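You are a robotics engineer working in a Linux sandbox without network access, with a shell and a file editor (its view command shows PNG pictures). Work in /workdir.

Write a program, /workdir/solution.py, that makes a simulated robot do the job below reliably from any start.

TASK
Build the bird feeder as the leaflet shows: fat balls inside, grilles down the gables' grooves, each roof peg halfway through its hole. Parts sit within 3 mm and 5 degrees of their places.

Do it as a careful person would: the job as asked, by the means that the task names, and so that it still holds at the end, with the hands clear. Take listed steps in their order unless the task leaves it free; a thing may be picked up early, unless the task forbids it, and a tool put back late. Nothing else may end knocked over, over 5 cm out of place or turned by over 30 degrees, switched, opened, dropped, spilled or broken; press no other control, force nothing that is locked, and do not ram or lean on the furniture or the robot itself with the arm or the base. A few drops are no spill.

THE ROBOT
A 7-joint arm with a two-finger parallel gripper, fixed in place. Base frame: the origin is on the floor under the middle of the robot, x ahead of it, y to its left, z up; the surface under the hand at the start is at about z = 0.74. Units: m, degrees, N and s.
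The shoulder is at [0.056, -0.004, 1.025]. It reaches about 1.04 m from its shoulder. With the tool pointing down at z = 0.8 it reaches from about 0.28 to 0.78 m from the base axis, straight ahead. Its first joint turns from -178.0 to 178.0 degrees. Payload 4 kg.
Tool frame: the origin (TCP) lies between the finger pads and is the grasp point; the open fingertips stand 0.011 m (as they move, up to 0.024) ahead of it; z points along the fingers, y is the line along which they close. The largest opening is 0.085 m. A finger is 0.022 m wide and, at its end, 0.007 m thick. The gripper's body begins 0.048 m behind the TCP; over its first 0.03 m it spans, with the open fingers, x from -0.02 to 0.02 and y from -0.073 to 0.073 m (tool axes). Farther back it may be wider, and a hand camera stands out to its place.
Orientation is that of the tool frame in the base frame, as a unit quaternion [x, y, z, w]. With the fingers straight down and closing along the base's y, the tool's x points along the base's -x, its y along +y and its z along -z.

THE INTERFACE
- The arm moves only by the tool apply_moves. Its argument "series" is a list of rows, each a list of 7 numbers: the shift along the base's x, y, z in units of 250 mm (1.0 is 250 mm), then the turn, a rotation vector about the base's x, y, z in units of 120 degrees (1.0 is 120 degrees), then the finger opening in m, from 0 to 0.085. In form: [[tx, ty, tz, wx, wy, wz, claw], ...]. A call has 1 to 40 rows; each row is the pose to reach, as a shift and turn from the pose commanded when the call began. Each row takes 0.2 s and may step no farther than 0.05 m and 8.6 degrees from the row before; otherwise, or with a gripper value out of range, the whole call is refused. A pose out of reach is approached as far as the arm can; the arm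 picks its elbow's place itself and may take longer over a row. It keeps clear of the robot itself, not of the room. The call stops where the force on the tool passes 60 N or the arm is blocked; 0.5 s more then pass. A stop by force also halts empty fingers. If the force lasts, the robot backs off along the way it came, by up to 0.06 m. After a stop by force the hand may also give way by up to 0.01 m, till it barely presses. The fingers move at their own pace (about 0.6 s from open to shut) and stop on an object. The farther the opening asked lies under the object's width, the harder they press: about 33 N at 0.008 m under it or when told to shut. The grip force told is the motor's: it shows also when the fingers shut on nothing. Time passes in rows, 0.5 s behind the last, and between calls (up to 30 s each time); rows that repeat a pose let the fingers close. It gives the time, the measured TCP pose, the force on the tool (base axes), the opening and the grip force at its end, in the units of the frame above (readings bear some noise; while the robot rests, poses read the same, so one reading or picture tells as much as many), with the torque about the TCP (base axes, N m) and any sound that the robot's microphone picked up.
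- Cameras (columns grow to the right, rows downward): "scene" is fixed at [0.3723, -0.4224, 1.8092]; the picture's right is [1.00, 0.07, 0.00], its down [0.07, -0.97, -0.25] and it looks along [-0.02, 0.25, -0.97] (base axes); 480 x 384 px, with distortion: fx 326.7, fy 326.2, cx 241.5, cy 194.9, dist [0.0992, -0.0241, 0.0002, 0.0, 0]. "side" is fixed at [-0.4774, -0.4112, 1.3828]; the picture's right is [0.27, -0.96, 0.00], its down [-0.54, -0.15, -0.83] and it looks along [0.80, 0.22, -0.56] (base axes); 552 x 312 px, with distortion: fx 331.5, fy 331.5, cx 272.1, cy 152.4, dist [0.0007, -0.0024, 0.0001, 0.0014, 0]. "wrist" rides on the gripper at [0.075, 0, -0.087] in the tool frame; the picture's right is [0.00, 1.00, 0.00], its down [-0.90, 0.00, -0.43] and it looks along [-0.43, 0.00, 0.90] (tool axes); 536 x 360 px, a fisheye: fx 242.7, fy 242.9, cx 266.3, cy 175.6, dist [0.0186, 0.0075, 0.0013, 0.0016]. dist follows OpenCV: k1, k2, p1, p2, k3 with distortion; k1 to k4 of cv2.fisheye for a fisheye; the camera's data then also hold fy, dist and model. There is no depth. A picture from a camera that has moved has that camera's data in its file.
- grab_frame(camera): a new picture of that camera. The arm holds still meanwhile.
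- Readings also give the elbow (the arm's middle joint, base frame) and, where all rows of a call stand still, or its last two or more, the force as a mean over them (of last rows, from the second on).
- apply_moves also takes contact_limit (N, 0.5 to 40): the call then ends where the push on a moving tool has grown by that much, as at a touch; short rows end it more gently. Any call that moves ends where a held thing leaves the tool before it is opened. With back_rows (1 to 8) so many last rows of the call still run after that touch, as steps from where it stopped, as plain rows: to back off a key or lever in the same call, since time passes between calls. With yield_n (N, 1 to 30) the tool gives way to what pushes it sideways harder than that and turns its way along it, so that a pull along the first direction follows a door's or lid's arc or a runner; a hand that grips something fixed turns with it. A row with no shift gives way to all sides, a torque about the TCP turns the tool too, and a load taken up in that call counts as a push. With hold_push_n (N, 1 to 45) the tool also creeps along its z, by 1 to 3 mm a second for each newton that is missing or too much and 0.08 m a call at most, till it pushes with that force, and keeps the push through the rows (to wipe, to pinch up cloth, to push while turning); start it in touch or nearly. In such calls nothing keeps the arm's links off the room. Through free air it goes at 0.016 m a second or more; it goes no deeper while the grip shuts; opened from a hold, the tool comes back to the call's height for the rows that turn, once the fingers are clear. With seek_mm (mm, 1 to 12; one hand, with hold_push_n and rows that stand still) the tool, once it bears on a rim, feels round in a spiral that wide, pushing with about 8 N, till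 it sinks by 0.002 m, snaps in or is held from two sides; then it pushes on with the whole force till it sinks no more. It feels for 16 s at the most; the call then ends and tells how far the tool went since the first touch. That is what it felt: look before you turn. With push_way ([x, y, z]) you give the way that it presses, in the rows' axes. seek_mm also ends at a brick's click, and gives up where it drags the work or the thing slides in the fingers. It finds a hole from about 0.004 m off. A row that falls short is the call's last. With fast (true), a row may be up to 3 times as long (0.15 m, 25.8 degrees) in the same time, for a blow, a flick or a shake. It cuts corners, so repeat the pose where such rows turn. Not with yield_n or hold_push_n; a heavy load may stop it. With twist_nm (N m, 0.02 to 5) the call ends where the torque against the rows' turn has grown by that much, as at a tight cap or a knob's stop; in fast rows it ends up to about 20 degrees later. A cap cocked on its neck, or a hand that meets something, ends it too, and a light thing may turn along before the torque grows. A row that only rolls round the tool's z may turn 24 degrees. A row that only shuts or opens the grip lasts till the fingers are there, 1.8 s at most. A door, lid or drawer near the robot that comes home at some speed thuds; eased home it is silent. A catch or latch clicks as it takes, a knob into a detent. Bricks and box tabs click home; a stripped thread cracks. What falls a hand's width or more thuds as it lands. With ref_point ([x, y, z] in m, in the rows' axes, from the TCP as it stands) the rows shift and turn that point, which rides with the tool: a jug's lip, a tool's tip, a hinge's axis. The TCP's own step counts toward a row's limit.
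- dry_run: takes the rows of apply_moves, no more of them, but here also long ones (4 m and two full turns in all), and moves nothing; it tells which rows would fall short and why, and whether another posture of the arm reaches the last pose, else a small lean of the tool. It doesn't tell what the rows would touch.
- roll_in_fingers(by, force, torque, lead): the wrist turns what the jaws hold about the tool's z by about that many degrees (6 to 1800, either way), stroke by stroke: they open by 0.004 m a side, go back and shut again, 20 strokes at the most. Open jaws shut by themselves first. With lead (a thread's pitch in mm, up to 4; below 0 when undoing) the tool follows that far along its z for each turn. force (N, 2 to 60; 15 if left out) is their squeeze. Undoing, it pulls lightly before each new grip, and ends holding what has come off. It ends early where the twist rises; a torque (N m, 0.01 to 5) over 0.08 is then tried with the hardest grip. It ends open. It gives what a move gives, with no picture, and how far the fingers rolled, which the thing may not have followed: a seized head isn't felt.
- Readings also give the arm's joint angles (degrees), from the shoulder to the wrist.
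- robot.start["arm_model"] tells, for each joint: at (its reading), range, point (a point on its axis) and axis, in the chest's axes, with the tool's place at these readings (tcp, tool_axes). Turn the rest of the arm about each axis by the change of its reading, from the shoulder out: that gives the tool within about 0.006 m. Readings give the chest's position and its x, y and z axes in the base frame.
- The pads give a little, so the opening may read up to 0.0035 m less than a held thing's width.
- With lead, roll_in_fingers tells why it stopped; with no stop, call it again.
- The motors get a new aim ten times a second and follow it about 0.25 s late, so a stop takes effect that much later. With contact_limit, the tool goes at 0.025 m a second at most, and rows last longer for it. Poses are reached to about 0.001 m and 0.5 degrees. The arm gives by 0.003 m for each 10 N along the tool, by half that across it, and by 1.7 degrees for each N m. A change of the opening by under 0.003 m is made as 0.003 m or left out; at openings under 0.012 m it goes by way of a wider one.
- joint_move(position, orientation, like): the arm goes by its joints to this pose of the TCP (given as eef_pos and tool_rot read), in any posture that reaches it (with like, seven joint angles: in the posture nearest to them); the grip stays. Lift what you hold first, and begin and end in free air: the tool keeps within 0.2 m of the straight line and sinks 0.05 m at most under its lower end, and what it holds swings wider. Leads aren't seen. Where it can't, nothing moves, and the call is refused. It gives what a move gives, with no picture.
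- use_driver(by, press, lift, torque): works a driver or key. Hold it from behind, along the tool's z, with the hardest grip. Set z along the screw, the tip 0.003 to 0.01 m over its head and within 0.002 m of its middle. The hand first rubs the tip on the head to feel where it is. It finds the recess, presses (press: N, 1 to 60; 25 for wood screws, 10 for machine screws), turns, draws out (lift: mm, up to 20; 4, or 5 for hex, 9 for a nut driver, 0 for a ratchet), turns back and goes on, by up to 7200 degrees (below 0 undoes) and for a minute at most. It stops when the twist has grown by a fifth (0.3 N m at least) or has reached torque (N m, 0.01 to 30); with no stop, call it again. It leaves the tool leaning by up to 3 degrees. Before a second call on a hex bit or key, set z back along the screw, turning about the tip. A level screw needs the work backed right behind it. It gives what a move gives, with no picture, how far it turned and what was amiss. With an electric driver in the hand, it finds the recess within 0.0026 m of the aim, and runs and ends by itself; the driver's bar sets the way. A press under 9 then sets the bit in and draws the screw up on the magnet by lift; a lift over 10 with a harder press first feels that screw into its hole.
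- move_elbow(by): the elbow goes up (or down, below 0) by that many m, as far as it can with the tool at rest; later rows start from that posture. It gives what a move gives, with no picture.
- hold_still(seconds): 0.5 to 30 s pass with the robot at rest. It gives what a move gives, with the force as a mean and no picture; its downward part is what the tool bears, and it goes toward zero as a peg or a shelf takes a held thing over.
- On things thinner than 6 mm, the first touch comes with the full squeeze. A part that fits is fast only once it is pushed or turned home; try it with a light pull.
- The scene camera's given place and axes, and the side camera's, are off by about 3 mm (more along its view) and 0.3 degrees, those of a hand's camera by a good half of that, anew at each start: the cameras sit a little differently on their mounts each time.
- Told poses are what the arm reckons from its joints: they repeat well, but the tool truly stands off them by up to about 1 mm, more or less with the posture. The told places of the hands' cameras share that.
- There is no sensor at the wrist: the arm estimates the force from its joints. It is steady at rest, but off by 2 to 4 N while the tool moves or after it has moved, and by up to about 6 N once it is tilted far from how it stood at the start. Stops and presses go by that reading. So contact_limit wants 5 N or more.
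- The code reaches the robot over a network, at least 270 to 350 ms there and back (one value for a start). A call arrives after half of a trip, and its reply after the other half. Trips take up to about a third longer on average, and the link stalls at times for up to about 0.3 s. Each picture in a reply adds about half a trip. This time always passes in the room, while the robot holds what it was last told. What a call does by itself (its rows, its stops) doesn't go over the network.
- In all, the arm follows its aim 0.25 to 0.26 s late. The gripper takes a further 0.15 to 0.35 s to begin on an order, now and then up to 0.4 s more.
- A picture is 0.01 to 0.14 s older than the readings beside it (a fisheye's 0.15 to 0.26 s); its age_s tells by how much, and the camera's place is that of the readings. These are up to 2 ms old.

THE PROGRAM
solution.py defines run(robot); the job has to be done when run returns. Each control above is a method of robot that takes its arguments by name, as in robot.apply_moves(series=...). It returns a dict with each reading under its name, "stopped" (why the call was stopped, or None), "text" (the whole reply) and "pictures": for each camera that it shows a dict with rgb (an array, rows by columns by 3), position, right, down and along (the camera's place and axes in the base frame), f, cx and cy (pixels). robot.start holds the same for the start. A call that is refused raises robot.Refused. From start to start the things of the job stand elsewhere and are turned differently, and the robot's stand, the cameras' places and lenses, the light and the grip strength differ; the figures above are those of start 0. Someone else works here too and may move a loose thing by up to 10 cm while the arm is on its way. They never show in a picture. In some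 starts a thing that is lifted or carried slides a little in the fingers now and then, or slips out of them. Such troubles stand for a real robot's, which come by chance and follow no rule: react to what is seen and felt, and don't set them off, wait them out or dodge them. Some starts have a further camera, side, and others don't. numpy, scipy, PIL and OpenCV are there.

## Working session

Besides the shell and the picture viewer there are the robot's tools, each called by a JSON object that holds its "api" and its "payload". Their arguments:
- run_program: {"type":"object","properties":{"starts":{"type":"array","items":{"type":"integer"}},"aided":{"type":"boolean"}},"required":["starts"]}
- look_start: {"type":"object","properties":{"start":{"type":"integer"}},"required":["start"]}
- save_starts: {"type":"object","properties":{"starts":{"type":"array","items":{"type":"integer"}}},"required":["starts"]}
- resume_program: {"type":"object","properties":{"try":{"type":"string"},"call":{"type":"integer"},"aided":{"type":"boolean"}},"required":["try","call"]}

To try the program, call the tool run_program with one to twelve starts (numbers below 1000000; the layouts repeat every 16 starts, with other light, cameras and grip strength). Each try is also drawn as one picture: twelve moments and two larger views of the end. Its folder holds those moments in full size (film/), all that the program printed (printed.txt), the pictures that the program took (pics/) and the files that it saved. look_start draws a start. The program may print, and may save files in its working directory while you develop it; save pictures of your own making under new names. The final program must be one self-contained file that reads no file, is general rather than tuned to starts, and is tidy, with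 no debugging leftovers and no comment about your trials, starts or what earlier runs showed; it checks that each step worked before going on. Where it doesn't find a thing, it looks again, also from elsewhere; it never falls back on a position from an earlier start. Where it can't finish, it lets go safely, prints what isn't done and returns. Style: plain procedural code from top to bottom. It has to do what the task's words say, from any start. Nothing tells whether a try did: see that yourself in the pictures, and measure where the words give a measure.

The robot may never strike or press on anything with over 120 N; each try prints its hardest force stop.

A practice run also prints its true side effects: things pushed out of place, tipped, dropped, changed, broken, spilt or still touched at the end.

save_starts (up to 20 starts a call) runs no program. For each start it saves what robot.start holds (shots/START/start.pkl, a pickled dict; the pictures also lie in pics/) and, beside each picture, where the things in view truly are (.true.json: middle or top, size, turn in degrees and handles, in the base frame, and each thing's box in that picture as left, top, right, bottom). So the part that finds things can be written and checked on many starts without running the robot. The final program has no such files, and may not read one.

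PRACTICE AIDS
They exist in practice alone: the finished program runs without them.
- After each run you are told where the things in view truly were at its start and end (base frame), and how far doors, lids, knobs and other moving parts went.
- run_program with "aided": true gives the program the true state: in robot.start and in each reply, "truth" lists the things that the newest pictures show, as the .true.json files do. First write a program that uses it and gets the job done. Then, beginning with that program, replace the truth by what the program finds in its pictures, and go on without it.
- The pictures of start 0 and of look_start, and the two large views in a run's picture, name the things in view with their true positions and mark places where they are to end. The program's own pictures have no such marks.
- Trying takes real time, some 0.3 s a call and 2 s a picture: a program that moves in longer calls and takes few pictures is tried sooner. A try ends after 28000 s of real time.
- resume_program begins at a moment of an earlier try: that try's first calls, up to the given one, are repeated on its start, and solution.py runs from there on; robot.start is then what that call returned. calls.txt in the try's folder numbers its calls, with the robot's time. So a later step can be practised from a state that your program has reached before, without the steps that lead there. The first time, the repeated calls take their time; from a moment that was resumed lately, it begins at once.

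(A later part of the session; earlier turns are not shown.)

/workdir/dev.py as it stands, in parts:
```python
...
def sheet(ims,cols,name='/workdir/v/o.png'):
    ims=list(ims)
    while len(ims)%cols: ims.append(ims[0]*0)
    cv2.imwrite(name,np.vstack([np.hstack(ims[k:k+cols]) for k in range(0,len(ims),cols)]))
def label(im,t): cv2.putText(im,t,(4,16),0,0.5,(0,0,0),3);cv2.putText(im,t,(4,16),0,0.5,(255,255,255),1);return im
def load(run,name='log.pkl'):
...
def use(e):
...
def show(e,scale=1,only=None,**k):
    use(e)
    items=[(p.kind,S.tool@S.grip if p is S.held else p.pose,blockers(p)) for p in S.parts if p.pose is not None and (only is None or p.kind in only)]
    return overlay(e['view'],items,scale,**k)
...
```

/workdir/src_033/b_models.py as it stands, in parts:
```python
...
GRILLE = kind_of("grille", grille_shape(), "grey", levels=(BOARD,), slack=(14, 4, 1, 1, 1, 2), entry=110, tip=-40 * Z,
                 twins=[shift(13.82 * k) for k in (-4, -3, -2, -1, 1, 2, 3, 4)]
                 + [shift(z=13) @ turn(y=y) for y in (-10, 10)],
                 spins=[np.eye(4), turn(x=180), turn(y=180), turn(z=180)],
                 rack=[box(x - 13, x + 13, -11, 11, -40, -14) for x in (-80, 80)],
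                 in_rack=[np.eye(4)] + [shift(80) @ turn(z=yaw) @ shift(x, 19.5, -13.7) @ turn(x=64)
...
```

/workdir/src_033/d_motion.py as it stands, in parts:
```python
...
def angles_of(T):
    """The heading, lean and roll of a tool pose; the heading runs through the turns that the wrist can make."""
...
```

```bash
cd /workdir && cat src/b_models.py src/d_motion.py; sed -n 355,380p runs/034_start2024/log.txt | cut -c1-180
```

```text
# ---------------------------------------------------------------- the kit and the gripper

def floor_shape():
    solids, marks = [box(-160, 160, -80, 80, -24, 0)], []
    for sx, sy in product((-1, 1), (-1, 1)):
        solids.append(box(86 * sx, 106.6 * sx, 55 * sy, 77 * sy, 0, 24))
    for x in (-88, 88):
        marks.append(mark(rectangle(x - 8.5, x + 8.5, -20.5, 20.5, 0), Z))
    for x, radius in ((-132, 21), (-52, 13), (0, 13), (52, 13), (132, 21)):
        marks.append(mark(ring((x, 0, 0), radius, count=16), Z))
    return shape(solids, marks)


def gable_shape():
    """Origin between the shoulders, grooves toward +x."""
    body = np.vstack([box(-7.9, 7.9, -44.7, 44.7, 0, 91.9), rectangle(-7.9, 7.9, -12, 12, 109.4)])
    crown = np.vstack([box(-7.9, 7.9, -11.7, 11.7, 109.4, 140), rectangle(-7.9, 7.9, -9.7, 9.7, 142)])
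    marks = [mark(ring((8 * s, 0, 125), 5.4, Y, Z, 12), s * X) for s in (-1, 1)]
    marks += [line((8, y, 0), (8, y, 96), X, X) for y in (-34, -28, 28, 34)]
    return shape([body, crown, box(-7.9, 7.9, -19.8, 19.8, -17, 0)], marks)


def grille_shape():
    frame = np.array([(-76, 2, -32), (76, 2, -32), (76, 2, 32), (-76, 2, 32)], float)
    marks = [mark(frame, Y), mark(frame * (1, -1, 1), -Y)]
    for x, side, face in product(np.arange(-4.5, 5) * 13.82, (-1.2, 1.2), (-Y, Y)):
        marks.append(line((x + side, 0, -32), (x + side, 0, 32), face, face)[1::3])
    return shape([box(-84, 84, -2, 2, -40, 40)], marks)


def rod_shape(length):
    rims = product((-1, 1), ((length / 2, 4), (length / 2 - 1, 5)))
    return shape([np.vstack([ring((side * x, 0, 0), radius, Y, Z) for side, (x, radius) in rims])])


def cup_shape():
    body = np.vstack([ring((0, 0, z), radius) for z, radius in ((-15, 18.6), (-13.6, 20), (13.6, 20), (15, 20))])
    return shape([body], [mark(ring((0, 0, 15), 17, count=16), Z)])


def roof_shape():
    """Origin in the middle of the ridge's top."""
    shell = np.vstack([rectangle(-112, 112, -21.4, 21.4, 0), box(-112, 112, -72, 72, -38, -30.3)])
    windows = [mark(rectangle(x - 9, x + 9, -13, 13, 0), Z) for x in (-88, 88)]
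    return shape([shell, box(-34.5, 34.5, -8.5, 8.5, 0, 17.7)], windows)


def fingertip(opening):
    """How far the fingertips stand ahead of the TCP."""
    return np.sqrt(57.15 ** 2 - (opening / 2 - 5.2) ** 2) - 32.7


def finger_solids(opening):
    half, tip = opening / 2, fingertip(opening)
    knuckle = 63 + 10 * opening / 85
    links = np.vstack([box(-18, 18, half + 3, half + 20, tip - 50, tip - 40),
                       box(-18, 18, 22, knuckle, -97, -55 + opening / 4)])
    finger = [box(-11, 11, half, half + 7, tip - 38, tip), box(-11, 11, half, half + 13.5, tip - 45, tip - 7), links]
    return finger + [points * (1, -1, 1) for points in finger]


PALM = [box(-19, 19, -42, 42, -107, -50), box(-52, -30, -17, 17, -126, -87),
        np.vstack([ring((0, 0, z), 39, count=12) for z in (-107, -240)]),
        np.vstack([ring((0, 0, z), r, count=12) for z, r in ((-240, 50), (-280, 64), (-340, 64), (-375, 35))])]
CAMERA = [np.array([(x, y, z) for x, z in ((77, -115), (99, -105), (88, -82), (64, -93)) for y in (-14, 14)], float),
          np.array([(x, y, z) for x, z in ((30, -115), (30, -131), (77, -115), (70, -100)) for y in (-14, 14)], float),
          box(35, 80, -46, 46, -174, -144)]


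def hand_solids(opening):
    return finger_solids(opening) + PALM + CAMERA


def facing(heading, lean=0.0, roll=0.0):
    """Fingers down, the camera looking toward heading; lean swings the fingers that way, roll to the side."""
    return turn(z=heading) @ turn(x=roll, y=-lean) @ turn(y=180)


def grasp(point, width, depth, lean, cost=0.0, heading=180, side=np.eye(4)):
    """A tool pose in a part's frame, with the fingertips so deep beyond a point."""
    tool = shift(*point) @ side @ facing(heading, lean) @ shift(z=depth - fingertip(width))
    return Record(tool=tool, width=width, cost=cost)


def pinches(form, width, side, points, depths, cost=10):
    """Holds from all round that close on some points, along the y axis of side, and keep the hand off the part."""
    own, hand = obstacle_set(form.solids), hand_solids(width + 6)
    holds = [grasp(point, width, depth, lean, cost + 3 * (depths[0] - depth), heading, side)
             for point, depth, lean, heading in product(points, depths, range(0, 360, 15), (0, 180))]
    return [hold for hold in holds if clearance(hold.tool, hand, own) > 1]


def corner_depth(depth, lean):
    """How deep the fingertips may go at a lean so that their lower corners go no deeper than a depth."""
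    return (depth - 11 * abs(np.sin(np.radians(lean)))) / np.cos(np.radians(lean))


def tipped(tilts, sides=(0,), yaws=(0,)):
    return [turn(z=yaw) @ turn(y=tilt) @ turn(z=side) for yaw, tilt, side in product(yaws, tilts, sides)]


def kind_of(name, form, colour, **more):
    """What is known of a kind of part.

    Finding: rests, period and levels are how it may lie; slack is how far a first guess may be off; twins are poses
    that look nearly the same.
    Handling: spins are turns that leave it the same; entry is how far before its seat it first meets its neighbours;
    rack is what holds it on the board. To be taken anew it is moved by one of its grasps or regrasps, and set down
    in_rack or on a free spot in one of its stands."""
    kind = Record(name=name, shape=form, colour=colour, hulls=form.solids, rests=[np.eye(4)], period=180,
                  levels=(TABLE, BOARD, 0), twins=[], filling=None, round_about="", spins=[np.eye(4), turn(z=180)],
                  reach=420, rack=[], squeeze=9, gape=16, tip=np.zeros(3), lead_in=None, short=0,
                  regrasps=[], in_rack=[np.eye(4)], stands=[np.eye(4)],
                  sides=((180, 15), (300, 5)), play=(1, 0.7, 1, 0.25, 1.2, 0.3), sliding=(4, 0.5, 4, 0.4, 6, 0.4))
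    vars(kind).update(more)
    kind.hull_planes = [planes_of(points) for points in kind.hulls]
    return kind


def rod_kind(name, length, rail, depths, **more):
    hull = np.vstack([ring((x, 0, 0), 5.2, Y, Z, 8) for x in (-length / 2, length / 2)])
    rolls = product((0, 180), (0, -4, 4, -8, 8, -12, 12, -17, 17, -24, 24, -34, 34))
    return kind_of(name, rod_shape(length), "pale", hulls=[hull], round_about="x", levels=(TABLE, BOARD, -14, 0),
                   slack=(4, 2, 2, 0, 1, 3), spins=[turn(x=x) @ turn(z=z) for z, x in rolls],
                   rack=[box(x - 3, x + 3, -15, 15, -15, -2) for x in (-rail, rail)],
                   grasps=[grasp((0, 0, 0), 10, depth, lean, 8 * k) for k, depth in enumerate(depths)
                           for lean in (0, -12, 12, -22, 22)],
                   regrasps=[grasp((x * length, 0, 0), 10, corner_depth(3.2, lean), lean, 60 * abs(x) + abs(lean))
                             for x in (-0.4, -0.2, 0, 0.2, 0.4) for lean in (0, -15, 15)]
                   + [grasp((0, y, 0), length, 3.2, 0, 30, side=turn(z=90)) for y in (0, -8, 8) if length < 80],
                   **more)


def cup_kind(name, colour, filling):
    hull = np.vstack([ring((0, 0, z), 20.4, count=12) for z in (-15, 15)])
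    return kind_of(name, cup_shape(), colour, hulls=[hull], filling=filling, round_about="z", period=1,
                   rests=tipped((0, 35, 90)), slack=(4, 4, 3, 15, 15, 0),
                   twins=[turn(x=180)] + [turn(*a * way) for a in (45, 95) for way in ring((0, 0, 0), 1, count=6)],
                   spins=[turn(z=z) for z in range(0, 360, 12)], entry=5, short=5, play=(0.1, 0.3, 0.1, 0.1, 0.1, 0.1),
                   grasps=[grasp((0, 0, z), 40, 10, lean, z) for z in (5, 9)
                           for lean in (0, -25, -38, -52, -60, 25, 40, 56)],
                   regrasps=pinches(cup_shape(), 40, np.eye(4), [(0, 0, 0)], (9, 4))[::2]
                   + [grasp((0, 0, 0), 30, 8, 0, 30, side=turn(x=90))],
                   stands=tipped((0, 180)) + tipped((90,), yaws=(180, 270, 0, 90)))


FLOOR = kind_of("floor", floor_shape(), "orange", levels=(BOARD,), slack=(6, 6, 1, 0.1, 0.1, 2))
GABLE = kind_of("gable", gable_shape(), "green", levels=(BOARD,), slack=(6, 8, 2, 1, 1, 6), spins=[np.eye(4)],
                stands=tipped((0,), yaws=(0, 90)) + tipped((90,), (0, 90, 180, 270), (0, 180, 270)),
                regrasps=pinches(gable_shape(), 24, np.eye(4), [(0, 0, 124)], (6, 3))
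                + pinches(gable_shape(), 40, np.eye(4), [(0, 0, -13)], (6, 3), 25)
                + pinches(gable_shape(), 16, turn(z=90), [(0, 0, 128), *product([0], (-32, 32), (30, 60, 85))],
                          (12,), 20),
                rack=[box(-30, 30, -36, 36, -18, 0)], entry=17, tip=-17 * Z, sides=((180, 15), (360, 0)),
                grasps=[grasp((0, 0, 128), 24, 13, lean, 0, heading) for heading in (0, 180)
                        for lean in (0, -15, 15, 24, 32, 40)]
                + [grasp((0, 0, 121), 24, corner_depth(6.5, 90 - abs(lean)), lean, 20, heading) for heading in (0, 180)
                   for lean in (-90, -75, -58, -46, -34, 34, 46, 58, 75, 90)]
                + [grasp((0, 28 * side, 82), 16, 12, -side * way * lean, 25, 90 * way)
                   for side, way, lean in product((-1, 1), (-1, 1), (20, 34, 46, 58))])
BALL = kind_of("fat ball", shape([sphere(24.4, 150)]), "pale", hulls=[sphere(25.6, 40)], round_about="xyz",
               period=1, levels=(TABLE, BOARD, -19, 0), slack=(3, 3, 3, 0, 0, 0), reach=560, squeeze=5, entry=38,
               play=(0.2, 0.5, 0.2, 0, 0, 0), sliding=(4, 0.5, 4, 0, 0, 0),
               spins=[turn(z=z) @ turn(x=x, y=y)
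                      for z, x, y in product(range(0, 360, 15), (0, -12, 12, -24, 24), (0, -12, 12, -24, 24, -36, 36))],
               grasps=[grasp((0, 0, 0), 49, 10, 0)])
PERCH = rod_kind("perch", 200, 70, (7, 3.5), entry=12,
                 lead_in=Record(corner=(100, 0, -5), tilt=3, margin=2.0, push=0.9, depth=7, wiggle=0))
PEG = rod_kind("roof peg", 56, 18, (4.5, 3.2), entry=15, short=21, tip=28 * X, sides=((200, 15), (290, 5)),
               play=(0.7, 0.5, 0.15, 0.1, 0.2, 0.3), sliding=(3, 0.5, 0.15, 0.1, 0.2, 0.3))
SEED_CUP = cup_kind("sunflower seed cup", "red", "dark")
NUT_CUP = cup_kind("peanut cup", "yellow", "nutty")
GRILLE = kind_of("grille", grille_shape(), "grey", levels=(BOARD,), slack=(14, 4, 1, 1, 1, 2), entry=110, tip=-40 * Z,
                 twins=[shift(13.82 * k) for k in (-4, -3, -2, -1, 1, 2, 3, 4)]
                 + [shift(z=13) @ turn(y=y) for y in (-10, 10)],
                 spins=[np.eye(4), turn(x=180), turn(y=180), turn(z=180)],
                 rack=[box(x - 13, x + 13, -11, 11, -40, -14) for x in (-80, 80)],
                 in_rack=[np.eye(4)] + [shift(80) @ turn(z=yaw) @ shift(x, 19.5, -13.7) @ turn(x=64)
                                        for yaw in (0, 90, 180, 270) for x in (-30, 30)], stands=[],
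                 sides=((180, 15), (270, 25)), play=(0, 0.7, 0, 0.25, 0, 0.3), sliding=None,
                 lead_in=Record(corner=(-84, 0, -40), tilt=8, margin=7.5, push=1.5, depth=20, wiggle=1.6),
                 grasps=[grasp((28, 0, 36), 4, 22, lean) for lean in (0, 10)],
                 regrasps=[grasp((x, 0, 36), 4, 10, lean, 10 + abs(x) / 2) for x in range(-50, 51, 25)
                           for lean in (0, -22, 22, -45, 45)]
                 + [grasp((x, 0, 0), 80, corner_depth(2.5, lean), lean, 20 + abs(x) + abs(lean), side=turn(x=90))
                    for x in (-20, 0, 20) for lean in (0, -18, 18, -32, 32)])
ROOF = kind_of("roof", roof_shape(), "red", levels=(BOARD,), slack=(8, 8, 2, 2, 2, 5), entry=33,
               grasps=[grasp((0, 0, 9), 17, 7 - abs(lean) / 5, lean) for lean in (0, -12, 12)], stands=[],
               regrasps=[grasp((0, 0, 9), 17, corner_depth(7, lean), lean, 20) for lean in (-40, -25, 25, 40)])

LEAFLET = [(GABLE, shift(-88)), (GABLE, shift(88) @ turn(z=180)),
           (BALL, shift(0, 0, 21)), (BALL, shift(-52, 0, 21)), (BALL, shift(52, 0, 21)),
           (PERCH, shift(0, 66, 17)), (PERCH, shift(0, -66, 17)),
           (SEED_CUP, shift(-132, 0, 5)), (NUT_CUP, shift(132, 0, 5)),
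           (GRILLE, shift(0, 31, 40)), (GRILLE, shift(0, -31, 40)),
           (ROOF, shift(0, 0, 118)), (PEG, shift(-88, 0, 125)), (PEG, shift(88, 0, 125) @ turn(z=180))]

# ---------------------------------------------------------------- moving the arm

SHOULDER, UPPER_ARM, FOREARM, WRIST = np.array([60.0, 0.0, 1025.0]), 420.8, 314.3, 309.5
TABLE_EDGE = -265
FELL_SHORT = "the arm fell short"
PARKED = shift(0, -170, 270) @ facing(270)
LEAFLET_STAND = np.vstack([rectangle(-190, 350, 122, 400, TABLE), rectangle(-190, 350, 270, 400, 235)])
ROOM = [box(-405, 900, TABLE_EDGE, 400, -100, TABLE), box(-370, 370, -225, 115, TABLE, BOARD), LEAFLET_STAND,
        apply(shift(-490) @ turn(z=13.9), box(-200, 0, -1100, 600, -100, 900))]


class Trouble(Exception):
    """A step didn't go as planned."""


def angles_of(T):
    """The heading, lean and roll of a tool pose; the heading runs through the turns that the wrist can make."""
    pointing = T[:3, 2]
    axis = np.cross(-Z, pointing)
    swing = axis / (norm(axis) + 1e-9) * np.degrees(np.arccos(np.clip(-pointing[2], -1, 1)))
    heading = bearing(-(turn(*-swing) @ T)[:3, 0])
    wrist = T[:3, 3] - WRIST * pointing
    inward = 270 + wrap(bearing(apply(inv(S.bench), SHOULDER) - wrist) - 270)
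    roll, lean, _ = apply(turn(z=-heading), swing)
    return np.array([inward + wrap(heading - inward), -lean, roll])


def posture(T, reach=716):
    """The joint angles that reach a tool pose with the elbow up, or None if it's too near a limit."""
    B = S.bench @ T
    wrist = B[:3, 3] - WRIST * B[:3, 2] - SHOULDER
    span = norm(wrist)
    if not 250 < span < reach:
        return None
    elbow = np.degrees(np.arccos((span ** 2 - UPPER_ARM ** 2 - FOREARM ** 2) / (2 * UPPER_ARM * FOREARM)))
    shoulder = np.degrees(np.arccos(wrist[2] / span)
                          - np.arccos((UPPER_ARM ** 2 + span ** 2 - FOREARM ** 2) / (2 * UPPER_ARM * span)))
    hand = (turn(z=bearing(wrist)) @ turn(y=shoulder + elbow))[:3, :3].T @ B[:3, :3]
    twist, bend = bearing(hand[:, 2]), np.degrees(np.arccos(np.clip(hand[2, 2], -1, 1)))
    spin = wrap(180 - bearing((-hand[2, 0], hand[2, 1])))
    if not 12 < bend < 112 or abs(twist) > max(85, 45 + bend) or abs(spin) > 165:
        return None
    return [bearing(wrist), shoulder, 0.0, elbow, -twist, bend, spin]


def read(reply):
    base = shift(*1000 * np.array(reply["eef_pos"]))
    base[:3, :3] = Rotation.from_quat(reply["tool_rot"]).as_matrix()
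    S.reply, S.tool, S.width = reply, inv(S.bench) @ base, 1000 * reply["width"]


def pose_along(steps, T):
    """The pose on a chain of steps that lies nearest to T."""
    poses = [nudge(A, difference(A, B) * share) for A, B in zip(steps, steps[1:])
             for share in np.linspace(0, 1, 2 + int(8 * norm(difference(A, B))))]
    return min(poses, key=lambda P: norm(difference(P, T)))


def move(*targets, opening=None, pace=40.0, rest=0, give=8.0, **options):
    """Goes straight from pose to pose, so many mm a row. Gives None, or why it stopped short.

    S.aim follows the commanded pose; give is how far the arm may be pressed off it."""
    S.opening = S.opening if opening is None else float(np.clip(opening, 0, 85))
    steps = [S.aim]
    for target in targets or [S.aim]:
        start, way = steps[-1], difference(steps[-1], target)
        count = int(max(1, np.ceil(norm(way[:3]) / pace), np.ceil(norm(way[3:]) / min(8, pace / 4))))
        steps += [nudge(start, way * k / count) for k in range(1, count + 1)]
    steps += steps[-1:] * rest
    for first in range(0, len(steps) - 1, 20):
        chain = [S.aim] + steps[first + 1:first + 21]
        rows = [difference(S.bench @ S.aim, S.bench @ T) / (250, 250, 250, 120, 120, 120) for T in chain[1:]]
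        read(S.robot.apply_moves(series=[row.tolist() + [S.opening / 1000] for row in rows], **options))
        error = difference(chain[-1], S.tool)
        if S.reply["stopped"] and "contact_limit" in options and norm(S.reply["ft_force"]) < 45:
            S.aim = pose_along(chain, S.tool)
        elif S.reply["stopped"] or norm(error) > 8:
            note('   short', error, p6(chain[-1])[:3], angles_of(chain[-1]), S.reply['joint angles'], p6(S.tool)[:3], angles_of(S.tool), S.reply['text'][-260:].replace('\n', ' '))
            S.aim = S.tool
        else:
            if norm(error) > min(give, 4): note('   off aim', error, give)
            S.aim = chain[-1] if norm(error) < give else S.tool
            continue
        return S.reply["stopped"] or FELL_SHORT
    return None


def swing_to(T):
    """Goes by the joints to a pose in free air, and so into the usual posture."""
    goal = S.bench @ T
    read(S.robot.joint_move(position=(goal[:3, 3] / 1000).tolist(), like=[float(q) for q in posture(T)],
                            orientation=Rotation.from_matrix(goal[:3, :3]).as_quat().tolist()))
    S.aim = T


def surroundings(but=None):
    """Everything on the bench that the hand must keep clear of."""
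    solids = ROOM + S.racks + S.unexplored
    for part in S.parts:
        if part.pose is not None and part is not S.held and part is not but:
            solids = solids + placed(part.pose, part.kind.hulls)
    return obstacle_set(solids)


def carried_solids():
    return hand_solids(S.width) + (placed(S.grip, S.held.kind.hulls) if S.held else [])


def routes(A, B, obstacles):
    """Ways from A to B that keep their distance from everything, the lowest and shortest first."""
    solids, start, end = carried_solids(), angles_of(A), angles_of(B)
    length = max(norm(B[:3, 3] - A[:3, 3]), 2.5 * norm(end - start), 1.0)
    first, last = (min(15.0, clearance(T, solids, obstacles) - 1.5) for T in (A, B))
    detours = product((0, 20, 45, 75, 110, 150, 200), (0, -50, -100, -160, 50), (0.35, 0.1, 0.0), (0, 1))
    room = min(A[1, 3], B[1, 3]) - TABLE_EDGE if S.held else np.inf
    detours = sorted(detours, key=lambda d: 1.5 * d[0] + max(-d[1], 3 * d[1]) - 20 * d[2] + 70 * d[3]
                     + 400 * (-d[1] > max(0, room - 30)))
    for unchecked, (up, aside, slope, upright) in product((0, 0.25), detours):
        rise = np.array([0, aside, up])
        height = max(norm(rise), 2.5 * upright * norm([start[1:], end[1:]], axis=1).max())
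        corners = np.array([(0, 0), (slope, 1), (1 - slope, 1), (1, 0)])
        stations = [(a + (b - a) * k / count, k == count) for a, b in zip(corners, corners[1:])
                    for count in [int(np.ceil(norm((b - a) * (length, height)) / 18))] for k in range(1, count + 1)]
        path = []
        for k, ((share, lift), corner) in enumerate(stations):
            angles = (start + share * (end - start)) * (1 - upright * lift * np.array([0, 1, 1]))
            T = shift(*A[:3, 3] + share * (B - A)[:3, 3] + lift * rise) @ facing(*angles)
            gap = clearance(T, solids, obstacles) if posture(T, 728) or k < unchecked * len(stations) else -np.inf
            wanted = min(first + share * length / 4, last + (1 - share) * length / 4) + lift * abs(aside) / 4
            if gap < min(15.0, wanted):
                break
            path += [T] * int(corner or k % 2 or gap < 25) + [T] * int(corner and gap < 25)
        else:
            yield path


def risen(T, obstacles):
    """A pose itself or, if it reaches in among other things, the nearest free one straight above it."""
    solids = carried_solids()
    if clearance(T, solids, obstacles) > 0.5:
        return T
    return next((P for up in range(10, 140, 10) for P in [shift(z=up) @ T] if clearance(P, solids, obstacles) > 12), T)


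def travel(target, opening=None):
    """Takes the hand and its load to a pose, clear of everything. Where the arm falls short, it goes another way."""
    obstacles = surroundings()
    if target is not PARKED and not any(routes(risen(S.aim, obstacles), risen(target, obstacles), obstacles)):
        travel(PARKED)
    for skipped in (0, 4, 14):
        A, B = risen(S.aim, obstacles), risen(target, obstacles)
        paths = list(islice(routes(A, B, obstacles), skipped + 1))
        if not paths:
            note('   no way', p6(A)[:3], angles_of(A), p6(B)[:3], angles_of(B), bool(posture(A)), bool(posture(B)), clearance(A, carried_solids(), obstacles), clearance(B, carried_solids(), obstacles))
            raise Trouble("no free way")
        way_out, way_down = [A, A] * (A is not S.aim), [B, target] * (B is not target)
        stopped = move(*way_out, *paths[-1], *way_down, opening=opening, give=2.0)
        if stopped != FELL_SHORT:
            break
    if stopped:
        raise Trouble(stopped)


def look(camera="wrist"):
    return make_view(S.robot.grab_frame(camera=camera)["pictures"][camera], S.width)


def look_at(point, distance, heading=270, lean=0, roll=0, blockers=()):
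    """A wrist picture of a point, from about so far beyond the fingers, as near that way as the arm can stand."""
    obstacles, solids = surroundings(), carried_solids()
    changes = product((0, 40, 90), (0, -25, 25, -50, 50), (0, -12, 12, -25, 25, -38, 38), (0, -12, 12, -25, 25))
    changes = sorted(changes, key=lambda c: norm(np.multiply(c, (0.4, 0.6, 1, 1))))
    stands = [shift(*point) @ facing(*np.add((heading, lean, roll), change)) @ shift(-35, 0, -distance - farther)
              for farther, *change in changes]
    poses = (T for screens, T in product((list(blockers), []), stands)
             if posture(T) and not hidden(np.array([point]), (T @ MOUNT)[:3, 3], screens, 2)[0]
             and clearance(T, solids, obstacles) > 16)
    for T in islice(poses, 8):
        if any(routes(risen(S.aim, obstacles), T, obstacles)):
            travel(T)
            if abs(S.reply["joint angles"][2]) > 25:
                before = S.reply["joint angles"][:3]
                read(S.robot.move_elbow(by=0.2))
                note('   elbow', before, S.reply["joint angles"][:3], difference(S.aim, S.tool), S.reply['text'][:60].replace('\n', ' '))
            return look()
    raise Trouble("no place to look from")
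[376/99]  gable [-0.03 0.43 0.11 -0.01 0.05 -0.06] 0.63
[376/99] FITTED grille 0.9 0.1 
[376/99]  splay -0.3 ['', '']
[376/99] ===== grille [0. -31. 40.] call 376 real 1221 cpu 102 clock 783.7
[380/101]  loose [-273.3 -89.18 15.18 -0.5  0.03 -0.4] 0.62 plain 0.61
[380/101] located grille [-273.36 -88.81 15.33 0.  0.  -0.3] 0.61 0.6 
[380/101] plan 1.8 [359.7 -0. 0.] 20
[382/102] last look [-0.14 -0.34 -0.14 0.03 -0.02 0.1] 0.69 
[385/102] gripped 3.6 36.4 [-0.33 -0.07 1.11 0.03 -0.02 -0.03]
[388/103]  swing 3.0 0000000000000000000000789999996300000000
[388/103]  swung [1.74 0. 0.3 0. 3. 0.] 
[390/104] grip [-0. 0.2 -0. -0.06 -0. -0.02] 0.39 [-0. 0.2 -0. -0.06 -0. -0.02] 0 
[392/105] grip [-0. 0.14 -0. -0.07 -0. 0.06] 0.41 [-0. 0.14 -0. -0.07 -0. 0.06] 0 
[392/105] site [-0.18 -0.17 0.06 0. -0. -0.03] 0.69 142
[392/105]  gable [0.33 -0.16 0.09 0. 0.05 0.04] 0.48
[392/105]  gable [-0.24 0.83 0.01 -0. -0.01 -0.] 0.21
[393/105]  lined [-6.38 0.07 122.98] [-0.05 -0.21 -0.05]
[394/105]  stop stopped in row 16: the of 20 limit 6 [-0.3, -0.8, 0.3] [0.26, 0.07, -0.05]
[394/105] put 0 109.0 [-7.76 -0.32 105.58] [-0.11 8.81 0.21] [-0.3, -0.8, 0.3] True False
[397/106]  swing 0.0 0000000000000000789999999999753200000000
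[397/106]  swung [1.74 0. 0.3 0. 3. 0.] 
[399/107] grip [-0. 0.11 -0. -0. -0. 0.02] 0.43 [-0. 0.11 -0. -0. -0. 0.02] 0 
[401/108] grip [-0. 0.04 -0. 0.08 -0. 0.05] 0.51 [-0. 0.04 -0. 0.08 -0. 0.05] 0 
[401/108] site [-0.02 -0.17 0.02 -0. 0. -0.03] 0.7 143
[401/108]  gable [0.37 -0.24 -0.07 0.01 0.08 0.09] 0.54
[401/108]  gable [-0.16 0.54 0. -0. -0.01 -0.] 0.12
```

```bash
cd /workdir && cat dev.py | head -80; cat tail_log.py | head -70; cat mkresume.py | cut -c1-200 | head -40; ls runs/034_start2024/pics | sed -n 195,215p
```

```text
import sys,pickle,glob,time,json,os
for f in sorted(glob.glob('/workdir/src/*.py'))+['/workdir/tail_log.py']: exec(compile(open(f).read(),f,'exec'))
def note(*a): print(*a)
def overlay(view,items,scale=2,crop=None,hand=False,gain=None,at=None):
    g=gain or 150/S.white.mean()
    im=cv2.resize(np.clip(view.lens['rgb'][...,::-1]*float(g),0,255).astype(np.uint8),None,fx=scale,fy=scale,interpolation=cv2.INTER_CUBIC)
    P=lambda u:tuple(np.round((u*scale+(scale-1)/2)*8).astype(int))
    allp=[]
    for it in items:
        kind,T=it[:2];others=it[2] if len(it)>2 else []
        e,o=visible_edges(kind,T,view,others)
        if not len(e): continue
        pts,gain_,off,tr=match_edges(kind,T,view,e,o,1.0);uv=project(view,pts)[0];allp.append(uv)
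        for u,w in zip(uv,tr): cv2.circle(im,P(u),9,(0,255,255) if w>.4 else (255,0,255),-1,cv2.LINE_AA,3)
    if hand:
        for s in finger_solids(view.opening)+PALM[:1]:
            e=shape([s]).edges;uv,ok=project(view,apply(tool_of(view),e[:,:3]))
            for u in uv[ok]: cv2.circle(im,P(u),8,(255,255,0),-1,cv2.LINE_AA,3)
    if crop:
        c=(np.vstack(allp).min(0)+np.vstack(allp).max(0))/2*scale if allp else np.array(im.shape[1::-1])/2
        if at is not None: c=project(view,np.array([at],float))[0][0]*scale
        im=cv2.getRectSubPix(im,crop,tuple(map(float,c.round())))
    return im
def sheet(ims,cols,name='/workdir/v/o.png'):
    ims=list(ims)
    while len(ims)%cols: ims.append(ims[0]*0)
    cv2.imwrite(name,np.vstack([np.hstack(ims[k:k+cols]) for k in range(0,len(ims),cols)]))
def label(im,t): cv2.putText(im,t,(4,16),0,0.5,(0,0,0),3);cv2.putText(im,t,(4,16),0,0.5,(255,255,255),1);return im
def load(run,name='log.pkl'):
    d=sorted(glob.glob(f'/workdir/runs/{run}'))[-1];out=[]
    with open(d+'/'+name,'rb') as f:
        while True:
            try: e=pickle.load(f)
            except EOFError: break
            if 'pic' in e:
                p=dict(e['pic']);p['rgb']=cv2.imdecode(p['rgb'],1);e['view']=make_view(p,e.get('width',e['opening']))
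            out.append(e)
    return out
def use(e):
    S.bench,S.mount_error,S.white=e['bench'],e['mount_error'],e['white'];LOG.last=e.get('truth')
    if 'aim' in e:
        S.parts=[part_of(KINDS[n]) for n,_,_ in e['parts']]
        for p,(_,P,s) in zip(S.parts,e['parts']): p.pose,p.seat=P,s
        S.unexplored=[];S.hold=e.get('hold')
        for p,h in zip(S.parts,e.get('slots') or []): p.slot=h
        S.floor=S.parts[0];S.held=None if e['held'] is None else S.parts[e['held']]
        S.racks,S.grip,S.aim,S.tool,S.opening,S.width=e['racks'],e['grip'],e['aim'],e['tool'],e['opening'],e['width']
def show(e,scale=1,only=None,**k):
    use(e)
    items=[(p.kind,S.tool@S.grip if p is S.held else p.pose,blockers(p)) for p in S.parts if p.pose is not None and (only is None or p.kind in only)]
    return overlay(e['view'],items,scale,**k)
def local_truth(T):
    out=[]
    for t in T or []:
        P=inv(S.bench)@shift(*np.array(t['centre'])*1000)@turn(z=t['yaw']);out.append((t['name'],P,t.get('tilt',0)))
    return out


# ---- development logging
import pickle, time, traceback, os
np.set_printoptions(suppress=True, linewidth=220, precision=2)
def p6(T): return np.r_[T[:3, 3], Rotation.from_matrix(T[:3, :3]).as_rotvec(degrees=True)].round(2)
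LOG = Record(n=0, last=None, t0=time.time(), pics=0, clock=0)
KINDS = {k.name: k for k in (FLOOR, GABLE, BALL, PERCH, PEG, SEED_CUP, NUT_CUP, GRILLE, ROOF)}
TRUE = {'floor': ('feeder floor', 0), 'gable': ('green gable', -62.5), 'fat ball': ('fat ball', 0), 'perch': ('long perch', 0), 'roof peg': ('short roof peg', 0),
        'sunflower seed cup': ('sunflower seed cup', 0), 'peanut cup': ('peanut cup', 0), 'grille': ('wire grille', 0), 'roof': ('red feeder roof', 10)}
def note(*a):
    with open('log.txt', 'a') as f: f.write(f'[{LOG.n}/{LOG.pics}] ' + ' '.join(str(x) for x in a).replace('  ', ' ').replace('  ', ' ').replace('[ ', '[').replace(' ]', ']') + '\n')
def true_of(kind, T):
    name, dz = TRUE[kind.name]
    c = [(inv(S.bench) @ shift(*np.array(t['centre']) * 1000) @ turn(z=t['yaw']) @ shift(z=dz), t.get('tilt', 0)) for t in LOG.last or [] if t['name'] == name]
    return min(c, key=lambda P: norm((P[0] - T)[:3, 3])) if c else (None, None)
def off(kind, T):
    P, t = true_of(kind, T)
    return '' if P is None else f'vs truth {(T - P)[:3, 3].round(1)} yaw {wrap(bearing(T[:3, 0]) - bearing(P[:3, 0])):.0f} tilt {t}'
def true_seat(kind, T):
    P, t = true_of(kind, T); F, _ = true_of(FLOOR, np.eye(4))
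    return '' if P is None else f'TRUE {P[:3, 3].round(1)} yaw {bearing(P[:3, 0]):.0f} tilt {t} floor {None if F is None else F[:3, 3].round(1)}'
def dump(name='log.pkl', **k):
    with open(name, 'ab') as f: pickle.dump(k, f)
def state():
    return dict(bench=S.bench, mount_error=S.mount_error, white=getattr(S, 'white', None), grip=getattr(S, 'grip', None), aim=S.aim, tool=S.tool, opening=S.opening, width=S.width,
                held=next((i for i, p in enumerate(S.parts) if p is S.held), None), parts=[(p.kind.name, p.pose, p.seat) for p in S.parts], homes=[p.home for p in S.parts], slots=[p.slot for p in S.parts], hold=getattr(S, 'hold', None), racks=S.racks, floor_measured=getattr(S, 'floor_measured', None))
def checkpoint(kind, seat):
    note('=====', kind.name, seat[:3, 3], 'call', LOG.n, 'real', round(time.time() - LOG.t0), 'cpu', round(time.process_time()), 'clock', LOG.clock)
    dump('check.pkl', call=LOG.n, **state())
class Spy:
    def __init__(self, robot): self.robot = robot; self.start = robot.start; self.Refused = robot.Refused
    def __getattr__(self, name):
        def call(**k):
            r = getattr(self.robot, name)(**k); LOG.n += 1; LOG.clock = r.get('clock', LOG.clock)
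            if name == 'grab_frame':
                pic = dict(r['pictures'][k['camera']]); pic['rgb'] = cv2.imencode('.png', pic['rgb'])[1]
                LOG.last = r.get('truth'); LOG.pics += 1
                dump(call=LOG.n, pic=pic, truth=r.get('truth'), **state())
            else:
                q = r.get('joint angles')
                if q is not None and (q[1] < -8 or abs(q[2]) > 85 or abs(q[6]) > 168 or q[5] < 8 or abs(q[4]) > 120 or q[3] > 144.5): note('   joints', q, p6(S.aim)[:3], angles_of(S.aim))
                extra = [l for l in r['text'].split('\n') if 'sound' in l.lower() or 'heard' in l.lower()]
                if extra or (r.get('stopped') and 'as much as was asked' not in r['stopped']): note('   !!', r.get('stopped'), extra and extra[0][:200], r['ft_force'])
                elif r.get('stopped'): note('   stop', r['stopped'][:22], 'of', len(k['series']), 'limit', k.get('contact_limit'), r['ft_force'], r['ft_torque'])
            return r
        return call
real_run = run
def run(robot):
    try: real_run(Spy(robot))
    except Exception:
        note(traceback.format_exc()); print(traceback.format_exc()[-80:])
    note('END real', round(time.time() - LOG.t0), 'cpu', round(time.process_time()), 'clock', LOG.clock)
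"""mkresume.py RUN STEP: writes tail_resume.py, which restores the state before leaflet step STEP"""
import sys,pickle,base64,glob
d=sorted(glob.glob(f'runs/{sys.argv[1]}'))[-1];E=[]
with open(d+'/check.pkl','rb') as f:
    while True:
        try: E.append(pickle.load(f))
        except EOFError: break
e=[x for x in E if sum(p[2] is not None for p in x['parts'])==int(sys.argv[2])][0]
open('tail_resume.py','w').write(f'''
import base64, sys
def survey():
    e = pickle.loads(base64.b64decode({base64.b64encode(pickle.dumps(e))!r}))
    S.bench, S.mount_error, S.white, S.racks, S.opening = e['bench'], e['mount_error'], e['white'], e['racks'], e['opening']
    for p, (_, P, s) in zip(S.parts, e['parts']): p.pose, p.seat = P, s
    S.floor_measured = e.get('floor_measured', S.floor.pose)
    read(S.robot.hold_still(seconds=0.5)); S.aim = e['aim']; LOG.n = e['call'] + 1
    for p, h in zip(S.parts, e.get('homes') or [None] * 15): p.home = h
    for p, h in zip(S.parts, e.get('slots') or [None] * 15): p.slot = h
    S.unexplored = []
    sys._getframe(1).f_locals['steps'][:] = LEAFLET[{sys.argv[3] if len(sys.argv)>3 else sys.argv[2]}:{sys.argv[4] if len(sys.argv)>4 else 14}]
    if {len(sys.argv)>4}: globals()['doubtful_steps'] = list
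''')
print(d,'call',e['call'])
402_wrist.json
402_wrist.png
404_wrist.json
404_wrist.png
410_wrist.json
410_wrist.png
418_wrist.json
418_wrist.png
420_wrist.json
420_wrist.png
422_wrist.json
422_wrist.png
424_wrist.json
424_wrist.png
427_wrist.json
427_wrist.png
433_wrist.json
433_wrist.png
435_wrist.json
435_wrist.png
437_wrist.json
```

```bash
cd /workdir && for r in runs/0{29,30,31,32,33,34,28,27,26,25,24,23}_*; do [ -f $r/log.txt ] && echo "$(basename $r) $(grep ' swung ' $r/log.txt | sed 's/.*swung \[//; s/\].*//' | awk '{printf "%s ", $5}')"; done | awk '{big=0; for(i=2;i<=NF;i++) if ($i>1.5||$i<-1.5) big=1; if (big) print; else n++} END {print n, "others"}'
```

```text
030_start1003 1.25 1.75 
030_start1005 3.25 0.5 
031_start1108 2. 3.25 4.25 8.5 8.5 -0.25 0.25 
033_start2006 1. 1.75 
033_start2007 5.25 5. 0.5 
034_start2021 3.5 3.5 0.5 
034_start2024 0.25 3. 3. 3.25 4. 4.25 4.25 5.5 -0.75 
034_start2026 0.25 11.75 7.75 8.25 
028_start818 -4.5 -8.5 -8.25 
028_start821 1.25 2.75 
026_start708 3.25 4.75 6.25 
026_start716 0. 8.75 8.5 
025_start609 0.5 -5.25 -10.75 -10.5 
025_start612 -1. 4.5 4. 
023_start407 11.75 23.5 
96 others
```

```bash
cd /workdir && cat > t_gs.py <<'E'
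from dev import *
E_=load('034_start2024')
by={e['call']:e for e in E_}
print(sorted(by)[95:132])
ims=[]
for c in sorted(by):
    e=by[c]
    if e['held'] is not None and e['parts'][e['held']][0]=='grille' and (c<392 or 515<c<523):
        use(e)
        ims.append(label(show(e,1.5,only=[GRILLE]),str(c)))
        print(c, angles_of(e['tool']))
sheet(ims[:2]+ims[-4:],2)
E
python t_gs.py
```

```text
[361, 366, 374, 376, 378, 380, 382, 388, 390, 392, 397, 399, 401, 410, 412, 414, 424, 426, 428, 435, 437, 439, 446, 448, 450, 457, 463, 465, 467, 509, 511, 513, 520, 522, 524, 531, 539]
357 [359.73   0.06  -0.15]
359 [359.69   0.19   0.17]
361 [359.69   0.19   0.17]
366 [359.94  -0.     0.  ]
388 [359.69  -0.15  -0.06]
390 [360.09   3.09  -0.04]
520 [359.58  -0.3   -0.12]
522 [359.94  -1.3    0.17]
```

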